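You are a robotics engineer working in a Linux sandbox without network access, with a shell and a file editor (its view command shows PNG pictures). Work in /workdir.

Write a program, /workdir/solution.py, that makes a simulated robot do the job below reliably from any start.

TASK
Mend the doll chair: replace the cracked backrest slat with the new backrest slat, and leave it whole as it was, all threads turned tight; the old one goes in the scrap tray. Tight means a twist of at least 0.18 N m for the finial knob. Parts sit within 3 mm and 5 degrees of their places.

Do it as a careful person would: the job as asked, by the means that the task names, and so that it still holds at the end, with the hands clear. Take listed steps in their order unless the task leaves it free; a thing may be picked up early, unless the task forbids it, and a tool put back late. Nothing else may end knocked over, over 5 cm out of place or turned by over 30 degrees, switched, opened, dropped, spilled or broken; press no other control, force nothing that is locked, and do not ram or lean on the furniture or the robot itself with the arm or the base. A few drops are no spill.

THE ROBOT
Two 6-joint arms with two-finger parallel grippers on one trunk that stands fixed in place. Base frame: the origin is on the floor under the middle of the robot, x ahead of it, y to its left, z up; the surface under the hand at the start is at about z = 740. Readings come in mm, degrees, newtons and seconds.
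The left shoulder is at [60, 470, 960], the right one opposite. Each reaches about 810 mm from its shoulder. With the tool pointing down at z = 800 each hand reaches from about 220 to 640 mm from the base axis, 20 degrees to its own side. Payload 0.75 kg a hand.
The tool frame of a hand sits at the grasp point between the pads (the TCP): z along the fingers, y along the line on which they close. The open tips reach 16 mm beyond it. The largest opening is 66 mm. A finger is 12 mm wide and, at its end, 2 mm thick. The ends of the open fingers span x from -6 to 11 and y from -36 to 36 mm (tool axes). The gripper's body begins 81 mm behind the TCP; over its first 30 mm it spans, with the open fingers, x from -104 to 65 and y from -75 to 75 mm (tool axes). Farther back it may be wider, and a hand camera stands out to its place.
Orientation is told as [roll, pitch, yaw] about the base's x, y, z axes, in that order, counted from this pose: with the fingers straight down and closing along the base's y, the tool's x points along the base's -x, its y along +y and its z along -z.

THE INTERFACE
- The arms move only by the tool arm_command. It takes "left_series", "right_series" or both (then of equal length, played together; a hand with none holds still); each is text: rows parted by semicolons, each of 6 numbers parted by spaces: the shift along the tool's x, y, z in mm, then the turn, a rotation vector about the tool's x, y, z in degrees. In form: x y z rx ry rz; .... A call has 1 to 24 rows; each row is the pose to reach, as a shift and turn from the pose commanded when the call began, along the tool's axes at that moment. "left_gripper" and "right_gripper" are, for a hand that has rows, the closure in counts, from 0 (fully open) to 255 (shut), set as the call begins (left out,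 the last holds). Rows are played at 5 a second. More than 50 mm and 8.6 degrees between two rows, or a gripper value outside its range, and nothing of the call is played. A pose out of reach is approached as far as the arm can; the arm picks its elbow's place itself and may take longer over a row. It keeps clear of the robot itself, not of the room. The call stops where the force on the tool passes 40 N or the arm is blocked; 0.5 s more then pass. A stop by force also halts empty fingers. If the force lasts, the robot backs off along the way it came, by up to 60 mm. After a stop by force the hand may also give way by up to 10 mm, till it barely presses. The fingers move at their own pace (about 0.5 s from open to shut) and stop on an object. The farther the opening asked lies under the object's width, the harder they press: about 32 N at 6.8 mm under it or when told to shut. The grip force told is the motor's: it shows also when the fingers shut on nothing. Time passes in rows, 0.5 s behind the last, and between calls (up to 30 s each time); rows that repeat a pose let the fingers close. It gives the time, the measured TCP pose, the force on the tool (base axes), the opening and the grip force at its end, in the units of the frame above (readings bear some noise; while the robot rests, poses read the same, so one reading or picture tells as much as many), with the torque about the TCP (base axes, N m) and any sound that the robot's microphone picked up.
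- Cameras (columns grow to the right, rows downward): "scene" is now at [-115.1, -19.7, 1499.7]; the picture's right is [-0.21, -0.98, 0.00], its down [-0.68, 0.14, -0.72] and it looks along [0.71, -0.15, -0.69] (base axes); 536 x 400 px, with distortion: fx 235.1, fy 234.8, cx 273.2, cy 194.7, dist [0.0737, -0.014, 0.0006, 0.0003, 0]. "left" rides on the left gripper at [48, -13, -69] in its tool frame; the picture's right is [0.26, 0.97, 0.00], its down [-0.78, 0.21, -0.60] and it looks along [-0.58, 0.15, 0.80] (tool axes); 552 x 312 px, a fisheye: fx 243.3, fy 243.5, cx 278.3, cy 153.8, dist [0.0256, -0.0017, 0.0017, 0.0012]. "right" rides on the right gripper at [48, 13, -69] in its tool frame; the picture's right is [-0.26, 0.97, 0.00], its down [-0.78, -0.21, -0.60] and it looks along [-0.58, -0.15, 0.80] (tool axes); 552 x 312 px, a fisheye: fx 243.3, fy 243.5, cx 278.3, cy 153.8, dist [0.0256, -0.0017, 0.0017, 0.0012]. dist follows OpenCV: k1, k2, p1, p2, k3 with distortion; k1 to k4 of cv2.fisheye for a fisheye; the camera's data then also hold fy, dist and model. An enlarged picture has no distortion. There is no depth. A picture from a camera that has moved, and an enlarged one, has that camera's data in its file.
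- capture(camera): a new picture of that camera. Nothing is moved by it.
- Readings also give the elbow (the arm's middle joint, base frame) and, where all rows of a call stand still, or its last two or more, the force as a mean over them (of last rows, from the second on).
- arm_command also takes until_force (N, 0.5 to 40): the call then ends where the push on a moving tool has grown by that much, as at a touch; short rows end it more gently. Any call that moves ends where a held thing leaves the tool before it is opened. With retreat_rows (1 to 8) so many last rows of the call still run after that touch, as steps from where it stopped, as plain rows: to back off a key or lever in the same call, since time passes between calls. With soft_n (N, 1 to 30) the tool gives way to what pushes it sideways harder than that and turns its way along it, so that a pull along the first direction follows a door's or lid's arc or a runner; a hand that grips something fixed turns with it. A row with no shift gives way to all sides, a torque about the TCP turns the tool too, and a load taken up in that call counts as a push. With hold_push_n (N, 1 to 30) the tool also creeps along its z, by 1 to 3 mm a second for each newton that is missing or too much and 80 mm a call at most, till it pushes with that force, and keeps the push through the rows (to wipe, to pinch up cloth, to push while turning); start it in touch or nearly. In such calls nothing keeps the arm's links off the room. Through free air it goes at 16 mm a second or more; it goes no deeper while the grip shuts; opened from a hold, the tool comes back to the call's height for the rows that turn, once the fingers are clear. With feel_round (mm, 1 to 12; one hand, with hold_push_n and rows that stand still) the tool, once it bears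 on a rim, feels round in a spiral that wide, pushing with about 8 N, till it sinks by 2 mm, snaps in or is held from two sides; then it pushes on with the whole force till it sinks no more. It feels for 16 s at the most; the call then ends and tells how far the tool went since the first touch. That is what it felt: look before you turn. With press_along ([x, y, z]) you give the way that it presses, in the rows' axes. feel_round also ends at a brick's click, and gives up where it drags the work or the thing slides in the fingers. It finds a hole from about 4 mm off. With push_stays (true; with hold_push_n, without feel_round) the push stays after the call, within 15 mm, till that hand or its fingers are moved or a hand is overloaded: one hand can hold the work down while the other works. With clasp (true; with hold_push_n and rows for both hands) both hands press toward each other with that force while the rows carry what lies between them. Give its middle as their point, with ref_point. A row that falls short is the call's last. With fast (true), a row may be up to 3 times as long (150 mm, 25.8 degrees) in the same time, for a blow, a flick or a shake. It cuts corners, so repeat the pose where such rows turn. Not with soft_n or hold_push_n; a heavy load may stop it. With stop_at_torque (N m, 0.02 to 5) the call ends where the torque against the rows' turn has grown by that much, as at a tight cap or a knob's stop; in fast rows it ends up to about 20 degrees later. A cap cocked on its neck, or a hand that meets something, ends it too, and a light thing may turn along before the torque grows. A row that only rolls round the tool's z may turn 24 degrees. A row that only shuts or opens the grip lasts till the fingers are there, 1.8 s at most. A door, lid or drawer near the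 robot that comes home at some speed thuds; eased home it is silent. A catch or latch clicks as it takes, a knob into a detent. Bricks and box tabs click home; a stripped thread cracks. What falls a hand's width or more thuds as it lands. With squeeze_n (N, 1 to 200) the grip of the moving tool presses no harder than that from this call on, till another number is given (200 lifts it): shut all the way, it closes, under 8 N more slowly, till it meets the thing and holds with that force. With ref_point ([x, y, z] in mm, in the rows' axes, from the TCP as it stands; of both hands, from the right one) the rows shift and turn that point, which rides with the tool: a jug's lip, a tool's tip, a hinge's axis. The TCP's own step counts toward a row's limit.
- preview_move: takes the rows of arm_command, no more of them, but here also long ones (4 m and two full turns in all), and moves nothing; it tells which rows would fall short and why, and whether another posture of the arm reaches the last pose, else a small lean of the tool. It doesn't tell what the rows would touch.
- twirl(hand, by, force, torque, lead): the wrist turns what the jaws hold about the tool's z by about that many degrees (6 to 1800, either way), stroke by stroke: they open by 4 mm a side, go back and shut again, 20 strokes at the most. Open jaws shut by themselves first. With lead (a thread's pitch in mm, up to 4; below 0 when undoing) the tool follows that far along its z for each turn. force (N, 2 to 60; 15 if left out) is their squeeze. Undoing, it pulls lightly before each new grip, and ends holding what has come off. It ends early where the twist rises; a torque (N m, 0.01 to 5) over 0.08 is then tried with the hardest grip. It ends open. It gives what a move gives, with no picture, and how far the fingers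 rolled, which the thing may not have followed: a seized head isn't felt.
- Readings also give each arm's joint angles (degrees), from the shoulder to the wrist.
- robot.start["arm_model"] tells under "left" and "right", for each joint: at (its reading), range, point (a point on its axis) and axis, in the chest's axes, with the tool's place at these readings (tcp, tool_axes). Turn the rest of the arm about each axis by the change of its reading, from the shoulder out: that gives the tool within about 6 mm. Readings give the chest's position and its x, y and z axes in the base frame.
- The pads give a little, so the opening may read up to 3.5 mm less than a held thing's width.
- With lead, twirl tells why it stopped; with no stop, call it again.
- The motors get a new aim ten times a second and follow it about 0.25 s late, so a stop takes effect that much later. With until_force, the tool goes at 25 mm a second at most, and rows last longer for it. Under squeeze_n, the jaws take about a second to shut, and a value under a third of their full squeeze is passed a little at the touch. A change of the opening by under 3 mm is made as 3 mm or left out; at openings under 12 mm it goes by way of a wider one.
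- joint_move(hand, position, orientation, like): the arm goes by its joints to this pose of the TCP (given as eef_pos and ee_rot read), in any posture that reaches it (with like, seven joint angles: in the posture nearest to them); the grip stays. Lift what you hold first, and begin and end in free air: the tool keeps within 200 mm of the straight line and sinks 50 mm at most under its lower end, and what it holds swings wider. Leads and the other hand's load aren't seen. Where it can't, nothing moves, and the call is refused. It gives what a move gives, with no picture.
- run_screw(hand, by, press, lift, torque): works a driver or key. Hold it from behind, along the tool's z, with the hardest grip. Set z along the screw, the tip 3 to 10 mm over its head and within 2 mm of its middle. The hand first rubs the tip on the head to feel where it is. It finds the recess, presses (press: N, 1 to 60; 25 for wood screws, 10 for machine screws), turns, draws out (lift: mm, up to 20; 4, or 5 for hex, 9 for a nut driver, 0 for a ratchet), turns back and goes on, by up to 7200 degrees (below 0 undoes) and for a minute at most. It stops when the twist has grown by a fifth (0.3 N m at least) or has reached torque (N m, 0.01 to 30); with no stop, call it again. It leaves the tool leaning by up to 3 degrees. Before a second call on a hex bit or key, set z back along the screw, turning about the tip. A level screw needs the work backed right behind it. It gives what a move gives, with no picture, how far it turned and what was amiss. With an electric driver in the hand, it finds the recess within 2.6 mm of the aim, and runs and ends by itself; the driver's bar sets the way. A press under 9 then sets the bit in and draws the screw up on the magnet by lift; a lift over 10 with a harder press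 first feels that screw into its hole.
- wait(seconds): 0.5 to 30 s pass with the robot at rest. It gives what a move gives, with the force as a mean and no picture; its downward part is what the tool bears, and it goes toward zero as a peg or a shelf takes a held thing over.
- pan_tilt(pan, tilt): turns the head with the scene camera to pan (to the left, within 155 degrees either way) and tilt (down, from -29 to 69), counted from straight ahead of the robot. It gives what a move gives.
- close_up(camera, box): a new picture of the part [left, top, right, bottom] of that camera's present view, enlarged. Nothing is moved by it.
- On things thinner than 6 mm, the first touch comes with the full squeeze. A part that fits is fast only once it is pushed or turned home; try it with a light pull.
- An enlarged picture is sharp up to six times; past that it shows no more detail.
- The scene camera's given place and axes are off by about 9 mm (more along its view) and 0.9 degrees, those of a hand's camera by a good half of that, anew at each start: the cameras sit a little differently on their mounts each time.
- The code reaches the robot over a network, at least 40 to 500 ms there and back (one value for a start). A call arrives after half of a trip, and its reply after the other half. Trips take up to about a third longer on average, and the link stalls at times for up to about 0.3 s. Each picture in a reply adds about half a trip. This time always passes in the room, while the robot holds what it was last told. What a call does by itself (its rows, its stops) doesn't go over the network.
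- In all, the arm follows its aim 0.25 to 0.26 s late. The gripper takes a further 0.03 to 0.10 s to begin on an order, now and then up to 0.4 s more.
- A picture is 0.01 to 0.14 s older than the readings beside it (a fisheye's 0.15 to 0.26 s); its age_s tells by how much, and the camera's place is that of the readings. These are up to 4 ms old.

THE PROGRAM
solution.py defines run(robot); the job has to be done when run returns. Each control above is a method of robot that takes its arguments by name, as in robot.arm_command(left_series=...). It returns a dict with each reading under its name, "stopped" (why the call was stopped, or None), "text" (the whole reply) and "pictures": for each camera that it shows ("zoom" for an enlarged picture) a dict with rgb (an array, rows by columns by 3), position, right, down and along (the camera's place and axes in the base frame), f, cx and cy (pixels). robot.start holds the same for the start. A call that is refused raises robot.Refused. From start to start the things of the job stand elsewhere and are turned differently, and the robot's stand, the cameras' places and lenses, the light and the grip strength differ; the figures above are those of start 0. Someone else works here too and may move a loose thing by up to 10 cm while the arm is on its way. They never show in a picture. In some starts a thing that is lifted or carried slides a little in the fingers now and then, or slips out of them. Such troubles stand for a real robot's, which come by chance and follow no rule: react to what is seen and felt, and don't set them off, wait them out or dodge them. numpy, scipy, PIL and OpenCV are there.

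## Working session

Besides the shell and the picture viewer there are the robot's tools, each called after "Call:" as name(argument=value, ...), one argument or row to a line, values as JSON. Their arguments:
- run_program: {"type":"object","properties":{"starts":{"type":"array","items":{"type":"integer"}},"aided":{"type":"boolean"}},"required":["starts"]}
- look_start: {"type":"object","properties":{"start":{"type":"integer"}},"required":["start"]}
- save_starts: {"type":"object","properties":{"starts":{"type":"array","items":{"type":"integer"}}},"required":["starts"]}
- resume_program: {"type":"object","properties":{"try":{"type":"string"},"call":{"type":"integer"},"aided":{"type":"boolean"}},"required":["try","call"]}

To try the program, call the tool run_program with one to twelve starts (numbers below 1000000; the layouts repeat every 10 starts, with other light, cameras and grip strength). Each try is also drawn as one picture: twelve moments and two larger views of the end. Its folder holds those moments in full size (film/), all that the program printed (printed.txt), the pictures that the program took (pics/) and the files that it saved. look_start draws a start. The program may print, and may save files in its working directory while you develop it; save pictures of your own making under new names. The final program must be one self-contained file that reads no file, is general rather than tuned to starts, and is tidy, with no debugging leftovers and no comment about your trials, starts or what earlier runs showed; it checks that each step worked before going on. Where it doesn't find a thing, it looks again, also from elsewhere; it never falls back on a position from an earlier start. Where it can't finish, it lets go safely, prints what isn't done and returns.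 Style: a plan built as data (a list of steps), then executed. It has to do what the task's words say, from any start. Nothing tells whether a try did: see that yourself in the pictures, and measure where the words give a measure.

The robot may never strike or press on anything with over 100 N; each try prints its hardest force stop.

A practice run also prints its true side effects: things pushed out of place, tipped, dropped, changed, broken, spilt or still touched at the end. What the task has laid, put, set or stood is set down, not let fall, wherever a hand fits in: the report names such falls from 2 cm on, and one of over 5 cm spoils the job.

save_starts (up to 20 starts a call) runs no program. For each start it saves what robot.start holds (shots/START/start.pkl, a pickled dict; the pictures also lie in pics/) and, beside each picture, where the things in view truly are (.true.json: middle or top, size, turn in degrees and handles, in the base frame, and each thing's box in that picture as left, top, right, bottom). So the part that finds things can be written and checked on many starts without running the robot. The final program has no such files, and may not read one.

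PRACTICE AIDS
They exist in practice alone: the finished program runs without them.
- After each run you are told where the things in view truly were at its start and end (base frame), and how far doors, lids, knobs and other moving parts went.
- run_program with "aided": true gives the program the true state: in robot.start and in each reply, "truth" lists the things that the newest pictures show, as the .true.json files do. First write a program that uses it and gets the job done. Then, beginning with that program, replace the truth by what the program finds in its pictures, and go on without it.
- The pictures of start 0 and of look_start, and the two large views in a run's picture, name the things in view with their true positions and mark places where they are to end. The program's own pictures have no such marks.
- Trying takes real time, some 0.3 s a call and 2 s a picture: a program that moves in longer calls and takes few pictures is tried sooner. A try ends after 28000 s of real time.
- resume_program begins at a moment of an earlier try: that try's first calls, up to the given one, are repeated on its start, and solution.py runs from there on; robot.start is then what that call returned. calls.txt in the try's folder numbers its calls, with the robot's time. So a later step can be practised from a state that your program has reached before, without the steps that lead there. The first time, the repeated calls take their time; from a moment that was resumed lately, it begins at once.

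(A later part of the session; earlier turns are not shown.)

```bash
cd /workdir && cat src/10_geom.py src/20_models.py
```

```text
"""Mends the doll chair: the cracked backrest slat is exchanged for the new one and goes into the scrap tray.

Things are found and measured by fitting their shapes to the edges in the pictures. The right hand carries and
turns the parts. The left hand lends its camera, and holds the chair down while a knob is turned.
"""
from itertools import product

import cv2
import numpy as np
from scipy.optimize import least_squares
from scipy.spatial import ConvexHull
from scipy.spatial.transform import Rotation

TABLE = 740.0
DOWN = np.diag([-1.0, 1.0, -1.0])  # tool axes with the fingers straight down, at yaw 0
EYE = np.eye(4)


# ---------------------------------------------------------------- poses (mm, degrees)

def pose(R=None, p=(0, 0, 0)):
    T = np.eye(4)
    if R is not None:
        T[:3, :3] = R
    T[:3, 3] = p
    return T


def rot(v):
    return cv2.Rodrigues(np.radians(np.asarray(v, float)))[0]


def rotvec(R):
    return Rotation.from_matrix(R).as_rotvec(degrees=True)


def rz(angle):
    return rot((0, 0, angle))


def shift(x=0.0, y=0.0, z=0.0):
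    return pose(p=(x, y, z))


def se3(v):
    return pose(rot(v[3:6]), v[:3])


def six(T):
    return np.r_[T[:3, 3], rotvec(T[:3, :3])]


def inv(T):
    return pose(T[:3, :3].T, -T[:3, :3].T @ T[:3, 3])


def xf(T, points):
    return np.asarray(points, float) @ T[:3, :3].T + T[:3, 3]


def unit(v):
    return v / (np.linalg.norm(v, axis=-1, keepdims=True) + 1e-12)


def wrap(angle):
    return (angle + 180.0) % 360.0 - 180.0


def yaw_of(T):
    return float(np.degrees(np.arctan2(T[1, 0], T[0, 0])))


def is_level(tool):
    """Tells if the fingers point sideways rather than down."""
    return tool[2, 2] > -0.6


def fingers_down(tool):
    """The tool's pose after the shortest turn that makes the fingers point straight down."""
    angle = np.degrees(np.arccos(np.clip(-tool[2, 2], -1, 1)))
    return pose(rot(angle * unit(np.cross(tool[:3, 2], (0, 0, -1)))) @ tool[:3, :3], tool[:3, 3])


def flat(x, y, yaw, z=TABLE):
    return pose(rz(yaw), (x, y, z))


def upright(T):
    """T without the slight lean that measuring gives it."""
    return flat(T[0, 3], T[1, 3], yaw_of(T), T[2, 3])


def between(A, B, u):
    turn = rotvec(B[:3, :3] @ A[:3, :3].T)
    return pose(rot(turn * u) @ A[:3, :3], A[:3, 3] + u * (B[:3, 3] - A[:3, 3]))


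def gap(A, B):
    """Distance and angle between two poses."""
    d = six(inv(A) @ B)
    return np.linalg.norm(d[:3]), np.linalg.norm(d[3:])


# ---------------------------------------------------------------- shapes of the things

BOARD, WALL, BLUE, OAK, PALE, DARK, RED, STEEL = range(8)  # kinds of surface


class Solid:
    """A convex piece: its face planes, and its edges with the normals of the faces that meet there."""

    def __init__(self, points, kind, bevel=0.0, track=True):
        self.points = np.asarray(points, float)
        self.kind, self.bevel, self.track = kind, bevel, track
        hull = ConvexHull(self.points)
        eq = hull.equations
        self.planes = eq[np.unique(np.round(eq, 4) + 0.0, axis=0, return_index=True)[1]]
        edges = []
        for i, triangle in enumerate(hull.simplices):
            for k, j in enumerate(hull.neighbors[i]):
                if j > i and eq[i, :3] @ eq[j, :3] < 0.9999:
                    a, b = np.delete(triangle, k)
                    edges.append([self.points[a], self.points[b], eq[i, :3], eq[j, :3]])
        self.edges = np.array(edges)


def box(xs, ys, zs, kind, bevel=0.0, track=True):
    return Solid([(x, y, z) for x in xs for y in ys for z in zs], kind, bevel, track)


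def prism(xz, ys, kind):
    return Solid([(x, y, z) for x, z in xz for y in ys], kind)


def lathe(profile, sides, kind):
    angles = (np.arange(sides) + 0.5) * 2 * np.pi / sides
    return Solid([(r * np.cos(a), r * np.sin(a), z) for r, z in profile for a in angles], kind)


class Shape:
    """A thing made of convex pieces, standing on z = 0. It looks the same after a turn by `period`.
    It is held with the tool at `grip`, and the fingers then read about `width`."""

    def __init__(self, solids, period=360, grip=(0, 0, 0), width=0.0):
        self.solids, self.period, self.width = solids, period, width
        self.grip = pose(rz(180) @ DOWN, grip)
        self.blocks = np.array([(solid.points.min(0), solid.points.max(0)) for solid in solids])
        low, high = self.blocks[:, 0].min(0), self.blocks[:, 1].max(0)
        self.corners = np.array(list(product(*zip(low, high))))
        self.middle, self.size = (low + high) / 2, high - low
        self.skin = np.vstack([np.linspace(a, b, 2 + int(np.linalg.norm(b - a) / 14))
                               for solid in solids for a, b in solid.edges[:, :2]])
        self.whole, self.frame, self.tip, self.stances = self, EYE, 0, [self]

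    def may_fall_over(self, tip, yaw, period, grip, width):
        """Adds the stance of the thing when it is tipped by so many degrees: a shape of its own, in which the
        standing one is at `frame`."""
        frame = pose(rz(yaw) @ rot((tip, 0, 0))) @ shift(z=-self.middle[2])
        frame[2, 3] -= min(xf(frame, solid.points)[:, 2].min() for solid in self.solids)
        solids = [Solid(xf(frame, solid.points), solid.kind, solid.bevel) for solid in self.solids]
        fallen = Shape(solids, period, grip, width)
        fallen.whole, fallen.frame, fallen.tip, fallen.stances = self, frame, tip, self.stances
        self.stances.append(fallen)
        return self


def clearance(points, obstacles):
    """From the nearest of the points to the boxes round the pieces of the obstacles, each a shape and a pose."""
    least = np.inf
    for shape, T in obstacles:
        local = xf(inv(T), points)[:, None]
        beyond = np.maximum(np.maximum(shape.blocks[:, 0] - local, local - shape.blocks[:, 1]), 0)
        least = min(least, np.sqrt((beyond ** 2).sum(2).min()))
    return least


def chair_shape():
    """The origin lies under the middle of the backrest, x runs along it, and the seat points to -y."""
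    solids = [box((-92, 92), (-142, -14.5), (92, 106), OAK, 2.7),
              box((-61, 61), (-14.5, 14), (92, 106), OAK, track=False),
              box((-64, 64), (-129, -119), (38, 52), BLUE, track=False),
              box((-61, 61), (-5, 5), (38, 52), BLUE, track=False)]
    for s in (-1, 1):
        solids += [box((s * 61, s * 89), (-14, 14), (0, 221), BLUE, 0.3),
                   box((s * 64, s * 86), (-135, -113), (0, 92), BLUE, 0.3),
                   box((s * 70, s * 80), (-113, -14), (38, 52), BLUE, track=False),
                   box((s * 72, s * 78), (-3, 3), (221, 249), STEEL, track=False)]
    return Shape(solids, 360, (-4, 0, 241), 27.0)


def rail_shape():
    ridge = [(48 * np.cos(a), 20 + 11.5 * np.sin(a)) for a in np.linspace(0, np.pi, 11)]
    solids = [box((-94, 94), (-14, 14), (0, 20), BLUE, 0.3), prism(ridge, (-7, 7), BLUE)]
    return Shape(solids, 180, (-4, 0, 22), 27.0).may_fall_over(90, 0, 360, (-4, 0, 21), 30.5)


def slat_shape():
    flare = ((34, 16), (56, 23), (66, 23), (68, 21))
    ends = [prism([(s * x, 23 + t * z) for x, z in flare for t in (-1, 1)], (-6, 6), PALE) for s in (-1, 1)]
    solids = [box((-34, 34), (-6, 6), (7, 39), PALE)] + ends
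    return Shape(solids, 180, (-4, 0, 44), 10.6).may_fall_over(90, 0, 180, (-4, 0, 14), 31.0)


def knob_shape():
    head = lathe([(10, 11), (14, 14), (14, 26.3), (9.5, 31.6), (1, 34)], 8, OAK)
    solids = [head, lathe([(11, 0), (11, 3), (10.5, 7), (9.6, 11)], 16, OAK)]
    knob = Shape(solids, 45, (0, 0, 27), 25.0)
    for tip, grip in ((90, (-1, 0, 21)), (128, (-2, 0, 22)), (160, (-3, 0, 22))):  # on a flat, or a facet of its dome
        knob.may_fall_over(tip, 90, 360, grip, 25.0)
    return knob


def tray_shape():
    def ring(inset, z):
        x, y = 100 - inset, 55 - inset
        half = [(x - 7, -y), (x, 7 - y), (x, y - 7), (x - 7, y)]
        return [(s * a, s * b, z) for s in (1, -1) for a, b in half]

    rings = np.array([ring(0, 30), ring(3, 30), ring(2, 2), ring(5, 2)])
    walls = [Solid(np.vstack([rings[:, k - 1], rings[:, k]]), RED) for k in range(8)]
    return Shape([Solid(ring(4, 0) + ring(4, 4), RED, track=False)] + walls, 180)


def finger(side, opening, length, track):
    """The end of a finger, in the tool's frame, back to `length` mm from its tip."""
    u = length / 20.0
    sections = [((-0.93, 9.1), (-0.09, 1.49), 16.93),
                ((-0.93 - 7.42 * u, 9.1 + 3.32 * u), (-0.09 + 2.0 * u, 1.49 + 10.27 * u), 16.93 - length)]
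    return Solid([(x, side * (opening / 2 + y), z) for xs, ys, z in sections for x in xs for y in ys], DARK, 0.0, track)


def hand_shape(opening):
    blocks = [((-28, 28), (-76, 76), (-113, -80)), ((-106, -25), (-26, 26), (-145, -80)),
              ((-28, 28), (-32, 32), (-235, -110)), ((25, 68), (-28, 28), (-110, -80))]
    blocks += [((-20, 20), (s * opening / 2, s * (opening / 2 + 34)), (-80, -30)) for s in (-1, 1)]
    fingers = [finger(side, opening, 60.0, False) for side in (-1, 1)]
    return Shape([box(*block, DARK, track=False) for block in blocks] + fingers)


CHAIR, RAIL, SLAT, KNOB, TRAY = chair_shape(), rail_shape(), slat_shape(), knob_shape(), tray_shape()
HAND = hand_shape(44)
LOWER_SLOT, UPPER_SLOT, POST_TOP, RAIL_TOP, STUD_TIP = 128.0, 174.0, 221.0, 241.0, 249.0  # heights on the chair
STUD_X, THREAD, PITCH = 75.0, 6.0, 1.0
TRAY_FLOOR = 4.0
```

```bash
cd /workdir && cat src/30_vision.py src/40_arm.py
```

```text
# ---------------------------------------------------------------- cameras

def given_pose(pic):
    axes = np.array([pic["right"], pic["down"], pic["along"]]).T
    return pose(Rotation.from_matrix(axes).as_matrix(), pic["position"])


def project(pic, X):
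    """Pixels of points given in the camera's frame."""
    X = np.asarray(X, float).reshape(-1, 3)
    x, y = (X[:, :2] / np.maximum(X[:, 2:], 1e-3)).T
    k = pic.get("dist")
    if pic.get("model") == "fisheye":
        r = np.hypot(X[:, 0], X[:, 1]) + 1e-9
        t = np.arctan2(r, X[:, 2])
        bent = t * np.polyval([k[3], k[2], k[1], k[0], 1], t * t)
        x, y = X[:, 0] * bent / r, X[:, 1] * bent / r
    elif pic.get("model") == "radial":
        r2 = np.minimum(x * x + y * y, 3.0)
        g = np.polyval([k[4], k[1], k[0], 1], r2)
        x, y = (x * g + 2 * k[2] * x * y + k[3] * (r2 + 2 * x * x),
                y * g + 2 * k[3] * x * y + k[2] * (r2 + 2 * y * y))
    return np.c_[pic["f"] * x + pic["cx"], pic.get("fy", pic["f"]) * y + pic["cy"]]


def rays(pic, uv):
    """Directions, in the camera's frame, of pixels of a picture without fisheye."""
    uv = np.asarray(uv, float).reshape(-1, 2)
    d = np.c_[(uv - [pic["cx"], pic["cy"]]) / pic["f"], np.ones(len(uv))]
    for _ in range(12):
        d[:, :2] += 0.8 * (uv - project(pic, d)) / pic["f"]
    return unit(d)


def features(pic):
    """Blueness, brightness and redness of each pixel, as logarithms, so that steps do not depend on the light."""
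    if "features" not in pic:
        pic["colour"] = pic["rgb"].astype(np.float32)
        log = np.log(cv2.GaussianBlur(pic["colour"], (0, 0), 0.8) + 12)
        pic["features"] = np.dstack([log[..., 2] - log[..., 0], log.mean(2), log[..., 0] - log[..., 1]])
    return pic["features"]


def sample(image, uv):
    uv = uv.astype(np.float32)
    return cv2.remap(image, uv[..., 0], uv[..., 1], cv2.INTER_LINEAR, borderMode=cv2.BORDER_REPLICATE)


# ---------------------------------------------------------------- fitting shapes to pictures
# A scene is a dict: name -> (solids, pose). A view is (picture, camera pose, scene, names to follow).

FINEST = 0.3  # the shapes are true to about so many mm


def cast(scene, origin, dirs):
    """Distance to, kind of and name of the first thing that each ray meets."""
    best = np.full(len(dirs), np.inf)
    kind = np.where(dirs[:, 2] < -0.35, BOARD, WALL)
    who = np.full(len(dirs), "", object)
    for name, (solids, T) in scene.items():
        o, d = xf(inv(T), origin), dirs @ T[:3, :3]
        for solid in solids:
            slope = d @ solid.planes[:, :3].T
            slope[slope == 0] = 1e-12
            t = -(solid.planes[:, :3] @ o + solid.planes[:, 3]) / slope
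            near = np.where(slope < 0, t, -np.inf).max(1)
            far = np.where(slope > 0, t, np.inf).min(1)
            hit = (near < far) & (near > 0) & (near < best)
            best[hit], kind[hit], who[hit] = near[hit], solid.kind, name
    return best, kind, who


def in_view(pic, C, scene, points):
    """Which of the points lie within the picture and behind nothing of the scene."""
    seen = xf(inv(C), points)
    uv = project(pic, seen)
    shown = (seen[:, 2] > 20) & (uv > 0).all(1) & (uv < pic["rgb"].shape[1::-1]).all(1)
    return shown & (cast(scene, C[:3, 3], unit(points - C[:3, 3]))[0] > np.linalg.norm(seen, axis=1) + 3)


def contrast(inside, outside):
    """Weights on the features whose sum rises from the outside of an edge to its inside."""
    w = np.zeros((len(inside), 3))
    wood = (inside == OAK) | (inside == PALE)
    w[inside == BLUE] = (1.0, 0.0, -0.5)
    w[inside == OAK] = (-0.9, 0.35, 0.0)
    w[inside == PALE] = (-0.3, 0.7, 0.0)
    w[wood & (outside == BLUE)] = (-1.0, 0.3, 0.0)
    w[wood & (outside == RED)] = (0.0, 0.3, -1.0)
    w[(inside == PALE) & ((outside == OAK) | (outside == WALL))] = (1.0, 0.0, -1.0)
    w[(inside == OAK) & ((outside == PALE) | (outside == WALL))] = (-1.0, 0.0, 1.0)
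    w[inside == RED] = (0.0, 0.0, 1.0)
    w[inside == DARK] = (0.0, -0.7, 0.0)
    return w


class Outline:
    """The points of a thing's outline that a camera should see, and the edges found for them."""

    def __init__(self, pic, C, scene, name, spacing=5.0):
        solids, T = scene[name]
        self.pic, self.name = pic, name
        eye = xf(inv(T), C[:3, 3])
        far = np.linalg.norm(eye - np.mean([solid.points.mean(0) for solid in solids], axis=0))
        self.grain = max(1.0, FINEST * pic["f"] / far)  # pixels that count as one
        rows = np.vstack([self.along(solid, eye, spacing * self.grain / pic["f"]) for solid in solids if solid.track])
        P, along, out, kind = rows[:, :3], rows[:, 3:6], rows[:, 6:9], rows[:, 9].astype(int)
        reach = np.linalg.norm(P - eye, axis=1)
        pixel = reach[:, None] / pic["f"]
        _, inside, who = cast(scene, C[:3, 3], unit(xf(T, P - (0.3 + pixel) * out) - C[:3, 3]))
        depth, outside, _ = cast(scene, C[:3, 3], unit(xf(T, P + (1.2 + pixel) * out) - C[:3, 3]))
        seen = inv(C) @ T
        uv = project(pic, xf(seen, P))
        ok = (who == name) & (inside == kind) & (outside != kind) & (depth > reach - 4)
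        ok &= (xf(seen, P)[:, 2] > 20) & (uv > 4).all(1) & (uv < np.array(pic["rgb"].shape[1::-1]) - 5).all(1)
        self.P, self.uv, self.weights = P[ok], uv[ok], contrast(kind[ok], outside[ok])
        self.woody = np.isin(kind[ok], (OAK, PALE)) & np.isin(outside[ok], (OAK, PALE, WALL))  # either may be brighter
        self.t = unit(project(pic, xf(seen, self.P + 0.5 * along[ok])) - self.uv)
        self.n = self.t[:, ::-1] * [1, -1]
        self.n *= np.sign(((project(pic, xf(seen, self.P + 0.5 * out[ok])) - self.uv) * self.n).sum(1))[:, None]

    @staticmethod
    def along(solid, eye, spacing):
        """Rows of point, direction, outward normal and kind along the silhouette of one solid."""
        a, b, n1, n2 = solid.edges.transpose(1, 0, 2)
        sil = (((eye - a) * n1).sum(1) > 0) != (((eye - a) * n2).sum(1) > 0)
        a, b, n1, n2 = a[sil], b[sil], n1[sil], n2[sil]
        length, t, view = np.linalg.norm(b - a, axis=1), unit(b - a), (a + b) / 2 - eye
        across = np.cross(t, view)
        out = unit(across) * np.sign((across * (n1 + n2)).sum(1))[:, None]
        trim = np.minimum(1.5 * solid.bevel, 0.25 * length)
        span = length - 2 * trim
        count = (span * np.linalg.norm(across, axis=1) / (view * view).sum(1) / spacing + 0.5).astype(int)
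        e = np.repeat(np.arange(len(a)), count)
        u = (np.arange(len(e)) - np.repeat(np.cumsum(count) - count, count) + 0.5) / count[e]
        first = a + solid.bevel * (out - (n1 + n2) / (1 + (n1 * n2).sum(1))[:, None])
        return np.c_[first[e] + (trim[e] + u * span[e])[:, None] * t[e], t[e], out[e], np.full(len(e), solid.kind)]

    def seek(self, reach):
        """Finds each point's edge within `reach` pixels along its normal, to a fraction of a pixel."""
        R = int(np.ceil(reach * self.grain))
        s = np.arange(-R - 5, R + 5.1)
        grid = self.uv[:, None] + s[None, :, None] * self.n[:, None]
        feat = sum(sample(features(self.pic), grid + k * self.t[:, None]) for k in (-1.5, 0, 1.5)) / 3
        colour = sum(sample(self.pic["colour"], grid + k * self.t[:, None]) for k in (-1.5, -0.5, 0.5, 1.5)) / 4
        level = (feat * self.weights[:, None]).sum(2)
        step = level[:, 4:-6] - level[:, 6:-4]
        shade = 0.6 * np.abs(feat[:, 4:-6, 1] - feat[:, 6:-4, 1])
        step = np.where(self.woody[:, None], np.maximum(step, 0) + shade, step)
        wide = np.pad(step, ((0, 0), (1, 1)), constant_values=np.inf)
        step = step * ((step >= wide[:, :-2]) & (step >= wide[:, 2:]))
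        k = np.argmax(np.minimum(step, 0.3) * (1 - 0.6 * np.abs(s[5:-5]) / R), 1)
        i = np.arange(len(k))
        window = colour[i[:, None], k[:, None] + np.arange(1, 10)]
        change = window[:, 1:3].mean(1) - window[:, 6:8].mean(1)
        slope = np.maximum(((window[:, :-1] - window[:, 1:]) * change[:, None]).sum(2), 0) + 1e-6
        x, at = np.arange(8) - 3.5, np.zeros(len(k))
        for _ in range(3):
            mass = slope ** 2 * np.exp(-0.5 * ((x - at[:, None]) / 1.5) ** 2)
            at = (mass * x).sum(1) / mass.sum(1)
        self.found = self.uv + (s[k + 5] + at)[:, None] * self.n
        self.trust = np.clip((step[i, k] - 0.03) / 0.12, 0, 1) * (np.abs(at) < 2.5)

    def miss(self, C, scene):
        seen = project(self.pic, xf(inv(C) @ scene[self.name][1], self.P))
        return ((seen - self.found) * self.n).sum(1) / self.grain


class Fit:
    """Finds the parameters x, about 0 within sigma, for which views(x) agree with the pictures' edges."""

    def __init__(self, views, sigma, reaches=(8, 5, 3, 3), x=None, spacing=5.0):
        sigma = np.asarray(sigma, float)
        self.x = np.zeros(len(sigma)) if x is None else np.array(x, float)
        self.information = np.diag(sigma ** -2)
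        self.tally = {}
        for reach in reaches:
            lines = [(i, Outline(pic, C, scene, name, spacing))
                     for i, (pic, C, scene, names) in enumerate(views(self.x)) for name in names]
            lines = [(i, line) for i, line in lines if len(line.P)]
            if not lines:
                return
            for _, line in lines:
                line.seek(reach)

            def misses(x):
                now = views(x)
                return np.concatenate([line.miss(*now[i][1:3]) for i, line in lines])

            trust = np.concatenate([line.trust for _, line in lines])
            r = misses(self.x)
            J = np.array([(misses(self.x + d) - r) / 0.01 for d in 0.01 * np.eye(len(sigma))]).T
            step = np.zeros(len(sigma))
            for scale in np.maximum(reach / np.array([1.5, 2, 3, 4, 5]), 0.6):
                w = trust / (1 + ((r + J @ step) / scale) ** 2) ** 2 / scale ** 2
                self.information = J.T @ (w[:, None] * J) + np.diag(sigma ** -2)
                step = -np.linalg.solve(self.information, J.T @ (w * r) + self.x / sigma ** 2)
            self.x = self.x + step
        now = views(self.x)
        for i, line in lines:
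            good = (np.abs(line.miss(*now[i][1:3])) < 1.2) & (line.trust > 0.2)
            self.tally[i, line.name] = np.array([good.sum(), len(good)])

    def agreement(self, name=None):
        """The share of outline points that lie on an edge; 0 where too few of them are in view."""
        good, total = sum((t for (_, n), t in self.tally.items() if name in (None, n)), np.zeros(2))
        return good / total if total >= 12 else 0.0


def slide(pic, C, scene, names, span, rolls=(0,), cells=10):
    """Slides and rolls an outline over the picture, up to span pixels. Returns score, points before and after."""
    lines = [Outline(pic, C, scene, name, 7.0) for name in names]
    uv, n, weights = (np.vstack([getattr(line, a) for line in lines]) for a in ("uv", "n", "weights"))
    best = (-1.0, uv, uv)
    if len(uv) < 8:
        return best
    cell = span / cells
    blur = max(1, round(cell))
    if ("blurred", blur) not in pic:
        pic["blurred", blur] = cv2.GaussianBlur(features(pic), (0, 0), blur * 0.5)
    feat = pic["blurred", blur]
    share = np.exp(4 * (n @ n.T - 1)).sum(1) ** -0.5  # short ends count nearly as much as long sides
    shifts = np.array(list(product(np.arange(-cells, cells + 1) * cell, repeat=2)))[:, None]
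    for roll in rolls:
        R = rz(roll)[:2, :2]
        u, m = (uv - uv.mean(0)) @ R.T + uv.mean(0), n @ R.T * max(1.5, cell)
        rise = sample(feat, u - m + shifts) - sample(feat, u + m + shifts)
        score = np.clip(np.einsum("spk,pk->sp", rise, weights), -0.1, 0.3) @ share / share.sum()
        if score.max() > best[0]:
            best = (score.max(), uv, u + shifts[np.argmax(score)])
    return best


def guesses(pic, C, others, shape, near, radius, turns):
    """Poses within a radius of `near`, and turned from it by one of `turns`, at which the picture may show the
    shape. Only places of its colour are tried. The likeliest come first."""
    first = shape.solids[0]
    low, high = shape.blocks[0]
    mark = np.r_[(low + high)[:2] / 2, high[2]]
    centre, tile = xf(near, mark), np.clip(0.6 * shape.size.max(), 40, 100)
    count = int(radius / tile + 0.99)
    tiles = centre + np.array([(a, b, 0) for a, b in product(range(-count, count + 1), repeat=2)]) * tile
    inner = np.array([(a, b, 0) for a, b in product(np.linspace(-0.5, 0.5, 9), repeat=2)]) * tile
    spots = (tiles[:, None] + inner).reshape(-1, 3)
    shown = in_view(pic, C, others, spots)
    if not shown.any():
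        return []
    level = sample(features(pic), project(pic, xf(inv(C), spots)).reshape(len(tiles), -1, 2)).reshape(-1, 3)
    level = level @ contrast(np.array([first.kind]), np.array([BOARD]))[0]
    likely = (shown & (level > np.percentile(level[shown], 25) + 0.22)).reshape(len(tiles), -1).any(1)
    likely &= np.linalg.norm(tiles - centre, axis=1) < radius + tile / 2
    found = []
    for place in tiles[likely]:
        span = 0.55 * tile * pic["f"] / xf(inv(C), place)[2]
        tries = []
        for turn in turns:
            R = rz(turn) @ near[:3, :3]
            score, before, after = slide(pic, C, {"it": (shape.solids, pose(R, place - R @ mark))}, ["it"], span)
            if score > 0:
                pixel = project(pic, xf(inv(C), place)) + (after - before).mean(0)
                ray = C[:3, :3] @ rays(pic, pixel)[0]
                tries.append((score, pose(R, C[:3, 3] + ray * (place[2] - C[2, 3]) / ray[2] - R @ mark)))
        found += sorted(tries, key=lambda t: -t[0])[:2]
    return [T for _, T in sorted(found, key=lambda t: -t[0])[:8]]


def orbit(C, v, about):
    """The camera at C, shifted by v[:3] and turned by v[3:6] about a point."""
    return shift(*about) @ se3(v) @ shift(*-np.asarray(about)) @ C


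def place_camera(pic, C, scene, names, about, doubt):
    """The camera pose at which the named things look as they do; C may be off by `doubt` degrees."""
    starts = [C]
    if doubt > 1:
        span, rolls = np.radians(doubt) * pic["f"], np.linspace(-0.7, 0.7, 5) * doubt
        _, before, after = slide(pic, C, scene, names, span, rolls, 12)
        if len(before) >= 8:
            starts = [C @ pose(Rotation.align_vectors(rays(pic, before), rays(pic, after))[0].as_matrix())]
    best = None
    for reaches in ((12, 8, 5, 3, 3), (22, 16, 12, 8, 5, 3, 3), (6, 5, 4, 3, 3)):
        fit = Fit(lambda x: [(pic, orbit(starts[0], x, about), scene, names)], [25] * 3 + [6] * 3, reaches)
        if best is None or fit.agreement() > best.agreement():
            best = fit
        if best.agreement() > 0.8:
            break
    return orbit(starts[0], best.x, about), best


# ---------------------------------------------------------------- the arms

JOINTS = [0, 1, 3, 4, 5, 6]  # the readings' third joint does not move
STICK = np.array([0.30, 0.50, 0.42, 0.33, 0.15, 0.30])  # how far a command must lead a joint to move it
CREEP = np.array([0.25, 0.40, 0.50, 0.25, 0.05, 0.15])  # how far a slowly moving joint trails its command
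SAG = np.array([0.0, -0.25, -0.05, 0.0, -0.1, 0.0])  # the lead that holds a joint against its weight
IDLE = np.array([0.75, 0, 0, 0.75, 0, 0.75])  # share of the trail that is taken back where a joint is to stay
TRAVEL = TABLE + 320  # at this height of the tool a held part passes over the chair
FAST_ROLL = 23.9


class Trouble(Exception):
    """A step did not work."""


class Arm:
    """One arm. Poses given to it and told by it are true ones: readings corrected by `offsets`."""

    def __init__(self, robot, hand):
        self.robot, self.hand = robot, hand
        model, chest = robot.start["arm_model"][hand], np.array(robot.start["chest position"])
        self.zero, self.limits = np.array(model["at"])[JOINTS], np.array(model["range"])[JOINTS]
        self.points, self.axes = np.array(model["point"])[JOINTS] + chest, unit(np.array(model["axis"])[JOINTS])
        self.tool = pose(Rotation.from_matrix(np.array(model["tool_axes"]).T).as_matrix(), model["tcp"] + chest)
        self.shoulder = self.points[1]
        self.offsets = self.usual_offsets = np.zeros(6)
        self.lead, self.side = SAG, np.zeros(6)
        self.take(robot.start)
        self.resync()
        self.lens = robot.start["pictures"][hand]
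        self.mount = self.given_mount = inv(self.read) @ given_pose(self.lens)

    def chain(self, q):
        """Tool pose, joint axes and points on them at the joint angles q."""
        T, axes, points = EYE, [], []
        for axis, point, angle in zip(self.axes, self.points, q - self.zero):
            axes.append(T[:3, :3] @ axis)
            points.append(xf(T, point))
            R = rot(axis * angle)
            T = T @ pose(R, point - R @ point)
        return T @ self.tool, np.array(axes), np.array(points)

    def solve(self, T, q):
        """Joint angles near q for the tool pose T, and how far they miss it."""
        for _ in range(30):
            F, axes, points = self.chain(q)
            miss = np.r_[T[:3, 3] - F[:3, 3], 3.5 * rotvec(T[:3, :3] @ F[:3, :3].T)]
            if np.abs(miss).max() < 1e-3:
                break
            J = np.vstack([np.radians(np.cross(axes, F[:3, 3] - points)).T, 3.5 * axes.T])
            step = np.linalg.solve(J.T @ J + 1e-3 * np.eye(6), J.T @ miss)
            q = q + step * min(1.0, 20 / np.abs(step).max())
        return q, np.abs(miss).max()

    def bearing(self, T):
        return np.degrees(np.arctan2(T[1, 3] - self.shoulder[1], T[0, 3] - self.shoulder[0]))

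    def angles(self, T, near=None):
        """Joint readings at which the tool is truly at T, near the given ones or else in the usual posture.
        None where T is out of reach."""
        if near is None:
            seed = self.zero.copy()
            seed[0] += wrap(self.bearing(T) - self.bearing(self.tool)) * self.axes[0, 2]
            F, axes, _ = self.chain(seed)
            seed[5] += rotvec(T[:3, :3] @ F[:3, :3].T) @ axes[5]
            q, miss = self.solve(T, seed)
            q[5] = wrap(q[5])
        else:
            q, miss = self.solve(T, near + self.offsets)
        q = q - self.offsets
        inside = (q > self.limits[:, 0] + 2).all() and (q < self.limits[:, 1] - 2).all()
        spare = 8 * (near is None)  # the ways to and from a pose need some more room than the pose itself
        bent = q[2] > 14 and q[4] > 8 + spare and q[1] > spare - 32  # no straight elbow or wrist, no leaning far back
        return q if miss < 0.1 and inside and bent else None

    def reaches(self, *poses):
        return all(self.angles(T) is not None for T in poses)

    def take(self, reply):
        self.reply = reply
        R = Rotation.from_euler("xyz", self.reading("ee_rot"), degrees=True).as_matrix() @ DOWN
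        self.read = pose(R, self.reading("eef_pos"))
        self.q = self.solve(self.read, np.array(self.reading("joint angles"))[JOINTS])[0]
        self.pose = self.chain(self.q + self.offsets)[0]

    def reading(self, name):
        return self.reply[f"{self.hand}_{name}"]

    def resync(self):
        """After a stop the robot takes the pose that it reads as the commanded one."""
        self.commanded, self.goal = self.read, self.pose

    def relearn(self, offsets):
        self.offsets = offsets
        self.take(self.reply)
        self.goal = self.pose

    def send(self, rows, opening=None, **options):
        """Commands rows of shifts and turns. Returns why they were stopped, or None."""
        for first in range(0, len(rows), 24):
            back = inv(se3(rows[first - 1])) if first else EYE
            part = [six(back @ se3(row)) if first else row for row in rows[first:first + 24]]
            options[f"{self.hand}_series"] = "; ".join(" ".join(f"{v:.3f}" for v in row) for row in part)
            if opening is not None:
                options[f"{self.hand}_gripper"] = int(round(255 * (1 - opening / 66)))
            self.take(self.robot.arm_command(**options))
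            if self.reply["stopped"]:
                self.resync()
                return self.reply["stopped"]
            self.commanded = self.commanded @ se3(part[-1])
        return None

    def play(self, joint_rows, opening=None):
        why = self.send([six(inv(self.commanded) @ self.chain(q)[0]) for q in joint_rows], opening)
        if why:
            raise Trouble(f"the {self.hand} arm was stopped: {why}")

    def path(self, poses, step, turn):
        """Joint readings along straight lines from the present goal through the poses."""
        A, rows = self.goal, [self.solve(self.goal, self.q + self.offsets)[0] - self.offsets]
        for B in poses:
            far, angle = gap(A, B)
            count = max(1, int(np.ceil(max(far / step, angle / turn))))
            for k in range(1, count + 1):
                rows.append(self.angles(between(A, B, k / count), rows[-1]))
                if rows[-1] is None:
                    raise Trouble(f"the {self.hand} arm does not reach {np.round(B[:3, 3])}")
            A = B
        return np.array(rows)

    def move(self, *poses, step=40.0, turn=7.2, opening=None):
        """Moves in straight lines, leading each joint by its friction."""
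        q = self.path(poses, step, turn)
        rows = list(q[1:] + SAG + STICK * np.clip(np.diff(q, axis=0) / 0.05, -1, 1))
        self.goal, self.lead, self.side = poses[-1], SAG, np.zeros(6)
        self.play(rows + [rows[-1], q[-1] + SAG], opening)

    def settle(self, T, points, within):
        """Brings the tool to rest at T, until the points that ride with it lie that near their places. A joint
        trails by the same amount whenever it creeps up from the same side, so the run-up is repeated with a
        corrected lead. It comes from the side from which the joint will go on when the tool sinks."""
        if gap(self.goal, T)[0] > 15 or gap(self.goal, T)[1] > 2:
            self.move(T, step=15, turn=4)
        target, lower = self.path([T, shift(z=-1) @ T], 100, 20)[-2:]
        side = np.where(lower - target < -0.02, -1.0, 1.0)
        self.lead, self.goal, self.side = self.lead + (side - self.side) * CREEP, T, side
        dip = (xf(T, points) - xf(self.chain(target + self.offsets - 1.5 * side)[0], points))[:, 2].max()
        run_up = np.r_[1, np.linspace(1, 0, 8), 0][:, None] * (1.5 * side + max(dip, 0) * (lower - target))
        for k in range(5):
            self.play(target + self.lead - run_up)
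            if gap(self.pose, T)[0] > 20:
                raise Trouble(f"the {self.hand} arm does not get to {np.round(T[:3, 3])}")
            miss = (xf(self.pose, points) - xf(T, points)) * (1, 1, 0.5)
            if np.linalg.norm(miss, axis=1).max() < within:
                break
            self.lead = self.lead + (target - self.q) * (0.9 if k == 0 else 0.6)
        idle = side * IDLE * (np.abs(lower - target) < 0.02)
        self.lead, self.side = self.lead - idle * CREEP, side - idle

    def sink(self, by, step=3.0):
        """Goes on slowly, straight down, with the lead that settling has found."""
        T = shift(z=-by) @ self.goal
        q = self.path([T], step, 1.0)[1:] + self.lead
        self.goal = T
        self.play(list(q) + [q[-1]])

    def ease(self):
        """Takes back the lead, which would make the joints creep on during a long stay."""
        self.lead, self.side = self.lead - self.side * STICK, np.zeros(6)
        self.play(self.path([self.goal], 100, 20)[-1:] + self.lead)

    def grip(self, opening):
        why = self.send(np.zeros((3, 6)), opening)
        if why:
            raise Trouble(f"the {self.hand} hand was stopped: {why}")

    def roll(self, by, step=FAST_ROLL, wait=0, **options):
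        """Turns the wrist's last joint alone, after `wait` still rows. Returns why it was stopped, or None."""
        rolls = [0] * wait + list(np.linspace(0, by, 1 + max(1, int(np.ceil(abs(by) / step))))[1:])
        self.goal = self.goal @ pose(rz(by))
        return self.send([(0, 0, 0, 0, 0, angle) for angle in rolls], **options)

    def overhead(self, T):
        """T raised to the travelling height, and drawn in or turned upright as far as the arm's reach asks."""
        inward = rz(self.bearing(T)) @ (-1, 0, 0)
        for A, far in product((T, fingers_down(T)), range(0, 200, 15)):
            high = shift(*(far * inward + (0, 0, max(0, TRAVEL - T[2, 3])))) @ A
            q = self.angles(high)
            if q is not None and q[2] > 25:
                return high
        raise Trouble(f"the {self.hand} arm does not reach over {np.round(T[:3, 3])}")

    def way_in(self, T):
        """The poses by which the tool comes over T. A level tool gets there upright and then swings down."""
        if not is_level(T):
            return [self.overhead(T)]
        over = shift(z=max(0, TRAVEL - T[2, 3])) @ T
        return [self.overhead(fingers_down(over)), over]

    def travel(self, T, opening=None):
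        """Goes up, across and down to T. The way across is bent as the joints would go, so that the wrist turns
        the way that its range allows."""
        if max(gap(self.goal, T)) < 15:
            return self.move(T, step=15, turn=5, opening=opening)
        if is_level(self.goal):
            self.move(*self.way_in(self.goal)[::-1], step=20, turn=5)
            self.relearn(self.usual_offsets)
        start, (over, *swing) = self.overhead(self.goal), self.way_in(T)
        via = self.chain((self.path([start], 100, 20)[-1] + self.angles(over)) / 2 + self.offsets)[0]
        via[2, 3] = (start[2, 3] + over[2, 3]) / 2
        way = [start] * bool(gap(self.goal, start)[0] > 10) + [via] * bool(max(gap(start, over)) > 60) + [over]
        self.move(*way, step=30 if self.reading("finger_force") > 5 else 40, opening=opening)
        if max(gap(over, T)) > 1:
            self.move(*swing, T, step=30 if gap(over, T)[0] > 100 else 15, turn=5)
```

```bash
cd /workdir && cat src/50_bench.py src/70_plan.py
```

```text
# ---------------------------------------------------------------- what stands on the table, and the eyes on it

# How far a thing may be from where it is believed to be, in its own axes (mm and degrees), by what it rests on.
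DOUBT = {"table": (10, 10, 1, 0.4, 0.4, 10), "chair": (2, 2, 5, 1.5, 1.5, 2), "hand": (4, 0.7, 5, 0.2, 6, 1)}
RECOGNISED = 0.6  # share of an outline that must lie on edges in the pictures
CONFIRMED = 0.48  # the same for a thing that is seen where it is expected
SURE = 0.85  # a long thing that has shifted along its own sides stays under this
CHAIR_CENTRE = np.array([0, -40, 150.0])
BACKREST = np.array(list(product((-95, 95), (-14, 14), (106, 280))))
CELL, CELLS = 10.0, 70  # the map of the table reaches this many cells from the right shoulder


class Thing:
    """A shape that rests `on` the table, the chair or the right hand, at the pose `at` in that frame.
    One that is "lost" is left out of the scene; `at` then tells where to seek it first."""

    def __init__(self, shape, on, at):
        self.shape, self.on, self.at = shape, on, at


class Bench:
    def __init__(self, robot):
        self.robot = robot
        self.left, self.right = Arm(robot, "left"), Arm(robot, "right")
        self.lenses = dict(robot.start["pictures"])
        self.head = given_pose(self.lenses["scene"])
        self.head_fix = self.left_fix = EYE  # from what the head and the left arm read to the right arm's frame
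        self.camera_doubt = {"right": (6, 1.5), "left": (3, 0.8), "scene": (10, 0.9)}
        self.things, self.maps = {}, {}
        self.floor = TABLE

    # ------------------------------------------------------------ where things are

    def where(self, name, trial=None):
        thing = self.things[name]
        at = (trial or {}).get(name, thing.at)
        if thing.on in ("table", "lost"):
            return at
        return (self.right.pose if thing.on == "hand" else self.where("chair", trial)) @ at

    def note(self, name, on, T):
        thing = self.things[name]
        thing.on, thing.at = on, EYE
        thing.at = inv(self.where(name)) @ T

    def standing(self, T, height=0.0):
        return flat(T[0, 3], T[1, 3], yaw_of(T), self.floor + height)

    def resting_on(self, base):
        return [name for name, thing in self.things.items() if thing.on == base]

    def with_riders(self, name):
        return [name] + self.resting_on(name)

    def known(self):
        return [name for name, thing in self.things.items() if thing.on != "lost"]

    def scene(self, trial=None):
        return {name: (self.things[name].shape.solids, self.where(name, trial)) for name in self.known()}

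    def hands(self):
        return {arm.hand: (hand_shape(arm.reading("opening")).solids, self.camera(arm.hand) @ inv(arm.mount))
                for arm in (self.left, self.right)}

    def others(self, name):
        return [other for other in self.known() if other not in self.with_riders(name)]

    def obstacles(self, names, trial=None):
        return [(self.things[name].shape, self.where(name, trial)) for name in names]

    # ------------------------------------------------------------ pictures

    def camera(self, name):
        if name == "scene":
            return self.head_fix @ self.head
        if name == "left":
            return self.left_fix @ self.left.pose @ self.left.mount
        return self.right.pose @ self.right.mount

    def turn_head(self, pan, tilt):
        self.robot.pan_tilt(pan=pan, tilt=tilt)
        self.lenses["scene"] = self.robot.capture(camera="scene")["pictures"]["scene"]
        self.head = given_pose(self.lenses["scene"])

    def shot(self, camera, points, margin=8):
        """An enlarged picture round the points, with the camera's name and pose."""
        lens, C = self.lenses[camera], self.camera(camera)
        height, width = lens["rgb"].shape[:2]
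        rim = 0 if camera == "scene" else 65  # the far sides of a fisheye do not enlarge well
        uv = project(lens, xf(inv(C), points))
        low = np.clip(uv.min(0) - margin, (rim, 0), (width - rim - 41, height - 41))
        high = np.clip(uv.max(0) + margin, low + 40, (width - rim - 1, height - 1))
        reply = self.robot.close_up(camera=camera, box=[int(v) for v in (*low, *high)])
        return camera, reply["pictures"]["zoom"], C

    def fit(self, shots, names, first=None, reaches=(14, 9, 6, 4, 3, 3)):
        """Fits the named things to the pictures. Returns their poses, as `at`, and the fit."""
        start = {name: (first or {}).get(name, self.things[name].at) for name in names}
        about = xf(self.where(names[0], start), self.things[names[0]].shape.middle)
        hands = self.hands()
        sigma = []
        for name in names:
            thing = self.things[name]
            sigma += DOUBT[thing.on][:5] + (10 if thing.shape is KNOB else DOUBT[thing.on][5],)
        sigma += [doubt for camera, _, _ in shots for doubt in np.repeat(self.camera_doubt[camera], 3)]

        def poses(x):
            return {name: start[name] @ orbit(EYE, v, self.things[name].shape.middle)
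                    for name, v in zip(names, x.reshape(-1, 6))}

        def views(x):
            scene = {**self.scene(poses(x)), **hands}
            return [(pic, orbit(C, v, about), scene, names)
                    for (_, pic, C), v in zip(shots, x.reshape(-1, 6)[len(names):])]

        fit = Fit(views, sigma, reaches)
        return poses(fit.x), fit

    def look(self, names, cameras, points, alternatives=(), need=CONFIRMED):
        """Measures the named things anew. If they are not recognised about where they are believed to be, the
        last of them is also tried at the alternatives, which are moves in its own frame. Tells how well all of them
        agree with the pictures; 0 if less than is needed."""
        shots = [self.shot(camera, points) for camera in cameras]
        last, middle = self.things[names[-1]].at, self.things[names[-1]].shape.middle
        tries = []
        for move in [np.zeros(6), *alternatives]:
            at, fit = self.fit(shots, names, {names[-1]: last @ orbit(EYE, move, middle)})
            tries.append((min(fit.agreement(name) for name in names), at))
            if tries[-1][0] > RECOGNISED + 0.15:
                break
        agreement, at = max(tries, key=lambda t: t[0])
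        if agreement <= need:
            return 0.0
        for name in names:
            self.things[name].at = at[name]
        return agreement

    def seek(self, shot, name, near, radius, turn):
        """The pose within a radius and a turn of `near` at which a thing agrees best with the picture, and how well."""
        shape, (_, pic, C) = self.things[name].shape, shot
        turn = min(turn, shape.period / 2)
        turns = np.linspace(-turn, turn, 2 * int(np.ceil(turn / 10)) + 1)
        scene = self.scene()
        others = {other: scene[other] for other in self.others(name)}
        standing = {other: scene[other] for other in others if self.things[other].on != "hand"}
        twins = [self.where(other) for other in others if self.things[other].shape.whole is shape.whole]
        best = (0.0, None)
        for guess in guesses(pic, C, others, shape, near, radius, turns):
            pixels = 10 * min(pic["f"] / np.linalg.norm(guess[:3, 3] - C[:3, 3]), 1 / FINEST)
            at, fit = self.fit([shot], [name], {name: guess}, np.r_[np.geomspace(max(pixels, 6), 3, 5), 3])
            T = at[name]
            score = fit.agreement() * min(1.0, in_view(pic, C, standing, xf(T, shape.skin)).mean() / 0.6)
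            on_table = not self.maps or self.margin("table", T[None, :3, 3]) > 0
            if score > best[0] and on_table and all(gap(T, twin)[0] > 15 for twin in twins):
                best = (score, T)
            if best[0] > SURE:
                break
        return best

    def search(self, shot, name, near, radius, turn=180, need=RECOGNISED):
        """Seeks a thing on the table, and tells if it was found. If it may be turned any way, it may have fallen."""
        thing = self.things[name]
        best = (need, thing.on, thing.shape, thing.at)
        for shape in sorted(thing.shape.stances, key=lambda s: s is not thing.shape)[:None if turn == 180 else 1]:
            thing.on, thing.shape = "table", shape
            agreement, at = self.seek(shot, name, near, radius, turn)
            if agreement > best[0]:
                best = (agreement + 0.03, "table", shape, at)
        _, thing.on, thing.shape, thing.at = best
        return best[0] > need

    def follow(self, shot, name, radius=140):
        """Seeks a thing where it was last seen, and else within a radius of that. Tells if it was found."""
        last = self.standing(self.where(name))
        return self.search(shot, name, last, 15, 15, self.sure(name)) or self.search(shot, name, last, radius)

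    def sure(self, name):
        return RECOGNISED if self.things[name].shape.whole is KNOB else SURE

    def darkness(self, shot, name):
        """The share of a slat's front that is much darker than its wood, as a crack is."""
        _, pic, C = shot
        face = xf(self.where(name), list(product(np.linspace(-40, 40, 41), [-6], np.linspace(14, 30, 9))))
        light = sample(features(pic), project(pic, xf(inv(C), face))[None])[0, :, 1]
        return float(np.mean(light < np.percentile(light, 75) - 0.6))

    # ------------------------------------------------------------ calibration

    def sight_chair(self, camera, doubt):
        """The camera's pose in the chair's frame, from a new picture; None where the chair is not recognised."""
        W = self.where("chair")
        arm = self.left if camera == "left" else self.right
        points = xf(W, np.vstack([CHAIR.corners * (1, 1, 0.45), BACKREST]))
        if camera == "right":
            points = np.vstack([points, xf(arm.pose, list(product((-6, 12), (-36, 36), (2, 18))))])
        _, pic, C = self.shot(camera, points, 2 * doubt)
        scene = {name: (self.things[name].shape.solids, inv(W) @ self.where(name))
                 for name in self.with_riders("chair")}
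        names = [name for name in ("chair", "rail") if name in scene]
        C, fit = place_camera(pic, inv(W) @ C, scene, names, CHAIR_CENTRE, doubt)
        scene["hand"] = (hand_shape(arm.reading("opening")).solids, C @ inv(arm.mount))
        for name in self.resting_on("hand") if arm is self.right else []:
            scene[name] = (self.things[name].shape.solids, C @ inv(arm.mount) @ self.things[name].at)
        C, fit = place_camera(pic, C, scene, names, CHAIR_CENTRE, 0)
        return (pic, C, fit) if fit.agreement() > RECOGNISED + 0.05 else None

    def calibrate(self, sightings):
        """Finds the right arm's joint offsets, its camera's mount and the chair's place from sightings of the
        chair, each with the joint readings and the opening. The fingertips in the pictures tie the mount down."""
        arm, W = self.right, self.where("chair")

        def weight(information, mm, degrees):
            spread = np.linalg.inv(information) + np.diag(np.repeat([mm, degrees], 3) ** 2)
            return np.linalg.cholesky(np.linalg.inv(spread)).T

        def chair(x):
            return shift(*x[:3]) @ W @ pose(rz(x[3]))

        def misses(x, tips):
            rows = [x / [100, 100, 1, 30, 6, 6, 6, 0.6, 0.6, 0.6, 0.01, 0.6, 0.8, 4, 4, 4]]
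            for (_, C, _, q, _), w in zip(sightings, weights):
                camera = inv(chair(x)) @ arm.chain(q + x[10:])[0] @ arm.given_mount @ se3(x[4:10])
                rows.append(w @ six(shift(*-CHAIR_CENTRE) @ camera @ inv(C) @ shift(*CHAIR_CENTRE)))
            return np.concatenate(rows + [w @ (x[4:10] - mount) for mount, w in tips])

        weights = [weight(fit.information, 0.3, 0.08) for _, _, fit, _, _ in sightings]
        x = least_squares(misses, np.zeros(16), loss="soft_l1", args=([],)).x
        ends = [(pic, {"tips": ([finger(side, opening, mm, mm == 20) for side in (-1, 1) for mm in (20, 40)], EYE)})
                for pic, _, _, _, opening in sightings]
        fit = Fit(lambda v: [(pic, arm.given_mount @ se3(x[4:10] + v), scene, ["tips"]) for pic, scene in ends],
                  [2, 2, 2, 0.4, 0.4, 0.4], (14, 10, 6, 4, 3), spacing=3)
        if fit.agreement() > RECOGNISED:
            tips = [(x[4:10] + fit.x, weight(fit.information / 4, 0.15, 0.05))]
            x = least_squares(misses, x, loss="soft_l1", args=(tips,)).x
        arm.usual_offsets, arm.mount = x[10:], arm.given_mount @ se3(x[4:10])
        arm.relearn(arm.usual_offsets)
        self.camera_doubt["right"] = (0.3, 0.1)
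        self.things["chair"].at, self.floor = chair(x), chair(x)[2, 3]

    def calibrate_here(self):
        """Learns how the right arm's readings err in an unusual posture, from one look at the chair."""
        arm, sighting = self.right, self.sight_chair("right", 5)
        if not sighting:
            raise Trouble("the hand's camera does not recognise the chair")
        arm.relearn(arm.solve(self.where("chair") @ sighting[1] @ inv(arm.mount), arm.q + arm.offsets)[0] - arm.q)

    def align_head(self):
        """Moves the head camera into the right arm's frame."""
        _, pic, C = self.shot("scene", xf(self.where("chair"), np.vstack([CHAIR.corners, BACKREST])), 12)
        scene, about = {**self.scene(), **self.hands()}, xf(self.where("chair"), CHAIR_CENTRE)
        _, before, after = slide(pic, C, scene, ["chair", "rail"], np.radians(3) * pic["f"], (-2, 0, 2), 12)
        aside = np.r_[(before - after).mean(0), 0] * xf(inv(C), about)[2] / pic["f"]
        fit = Fit(lambda x: [(pic, orbit(C, x, about), scene, ["chair", "rail"])], [30, 30, 10, 1, 1, 3],
                  (16, 12, 8, 5, 3, 3), np.r_[C[:3, :3] @ aside, 0, 0, 0])
        if fit.agreement() < RECOGNISED:
            raise Trouble("the head camera does not recognise the chair")
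        self.head_fix, self.camera_doubt["scene"] = orbit(EYE, fit.x, about) @ self.head_fix, (2, 0.2)

    # ------------------------------------------------------------ the map of the table

    def map_table(self, pic):
        """Notes for each cell how far the bare table reaches round it, and how far the room for the hand, which
        also has the space in front of the table."""
        C, steps = self.camera("scene"), np.arange(-CELLS, CELLS + 1) * CELL
        cells = np.array([(x, y, 0) for x in steps for y in steps]) + np.r_[self.right.shoulder[:2], self.floor]
        uv = project(pic, xf(inv(C), cells))
        shown = (uv > 0).all(1) & (uv < pic["rgb"].shape[1::-1]).all(1)
        hidden = np.isfinite(cast(self.scene(), C[:3, 3], unit(cells - C[:3, 3]))[0])
        feat = sample(features(pic), uv[None])[0]
        places = np.array([self.where(name)[:3, 3] for name in self.resting_on("table")])
        apart = np.linalg.norm(cells[:, None] - places, axis=2).min(1)
        change = feat - np.median(feat[shown & ~hidden & (apart < 150)], axis=0)
        bare = shown & (change > (-0.2, -0.9, -0.1)).all(1) & (change < (0.17, 0.35, 0.15)).all(1)
        grid, kernel = (len(steps), len(steps)), np.ones((3, 3), np.uint8)
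        table = bare.reshape(grid).astype(np.uint8) | cv2.dilate(hidden.reshape(grid).astype(np.uint8), kernel)
        _, labels = cv2.connectedComponents(cv2.morphologyEx(table, cv2.MORPH_OPEN, kernel), connectivity=4)
        table = (labels == labels.flat[np.argmin(apart)]).astype(np.uint8)
        table = cv2.morphologyEx(table, cv2.MORPH_CLOSE, kernel)
        room = np.maximum.accumulate(table[::-1], axis=0)[::-1].copy()
        for name, mask in (("table", table), ("room", room)):
            inward, outward = (cv2.distanceTransform(m, cv2.DIST_L2, 5) for m in (mask, 1 - mask))
            self.maps[name] = CELL * (inward - outward)

    def margin(self, which, points):
        """How far the points lie within the "table" or the "room"."""
        cell = (points[:, :2] - self.right.shoulder[:2]) / CELL + CELLS
        return float(sample(self.maps[which], cell[None, :, ::-1]).min()) - CELL / 2


# ---------------------------------------------------------------- the plan
# A step is what it does in words, the Job's method that does it, and that method's arguments.

PREPARATION = [("find the chair", Job.survey),
               ("learn how the right arm's readings err", Job.learn_arm),
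               ("find the cracked slat, the new slat and the scrap tray", Job.take_inventory)]


def repair_plan(parts):
    """The steps of the repair; `parts` are those that lie over the cracked slat, from the top down."""
    plan = [("turn the chair toward both hands", Job.bring_chair)]
    for part in parts:
        if part in KNOBS:
            plan.append((f"unscrew the {part}", Job.unscrew, part))
        plan.append((f"lay the {part} aside", Job.park, part))
    plan += [("put the cracked slat in the scrap tray", Job.scrap, "cracked slat"),
             ("fit the new slat", Job.mount, "new slat")]
    for part in reversed(parts):
        plan.append((f"put the {part} back", Job.mount, part))
        if part in KNOBS:
            plan.append((f"tighten the {part}", Job.tighten, part))
    return plan + [("put the chair back where it stood", Job.return_chair), ("clear the hands", Job.clear_hands)]


def attempt(job, words, method, *arguments):
    """Tells if the method went through without trouble."""
    try:
        method(job, *arguments)
        return True
    except (Trouble, job.robot.Refused, ValueError) as trouble:
        print(f"could not {words}: {trouble}")
        return False


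def execute(job, plan, attempts=6):
    """Returns the steps that are left undone."""
    for index, (words, method, *arguments) in enumerate(plan):
        for _ in range(attempts):
            if attempt(job, words, method, *arguments):
                print("done:", words)
                break
            attempt(job, "see how things stand", Job.recover, *arguments)
        else:
            return plan[index:]
    return []


def run(robot):
    job = Job(robot)
    undone = execute(job, PREPARATION)
    plan = repair_plan(job.to_park)
    undone = undone + plan if undone else execute(job, plan)
    if undone:
        attempt(job, "let go safely", Job.give_up)
    for words, *_ in undone:
        print("not done:", words)
```

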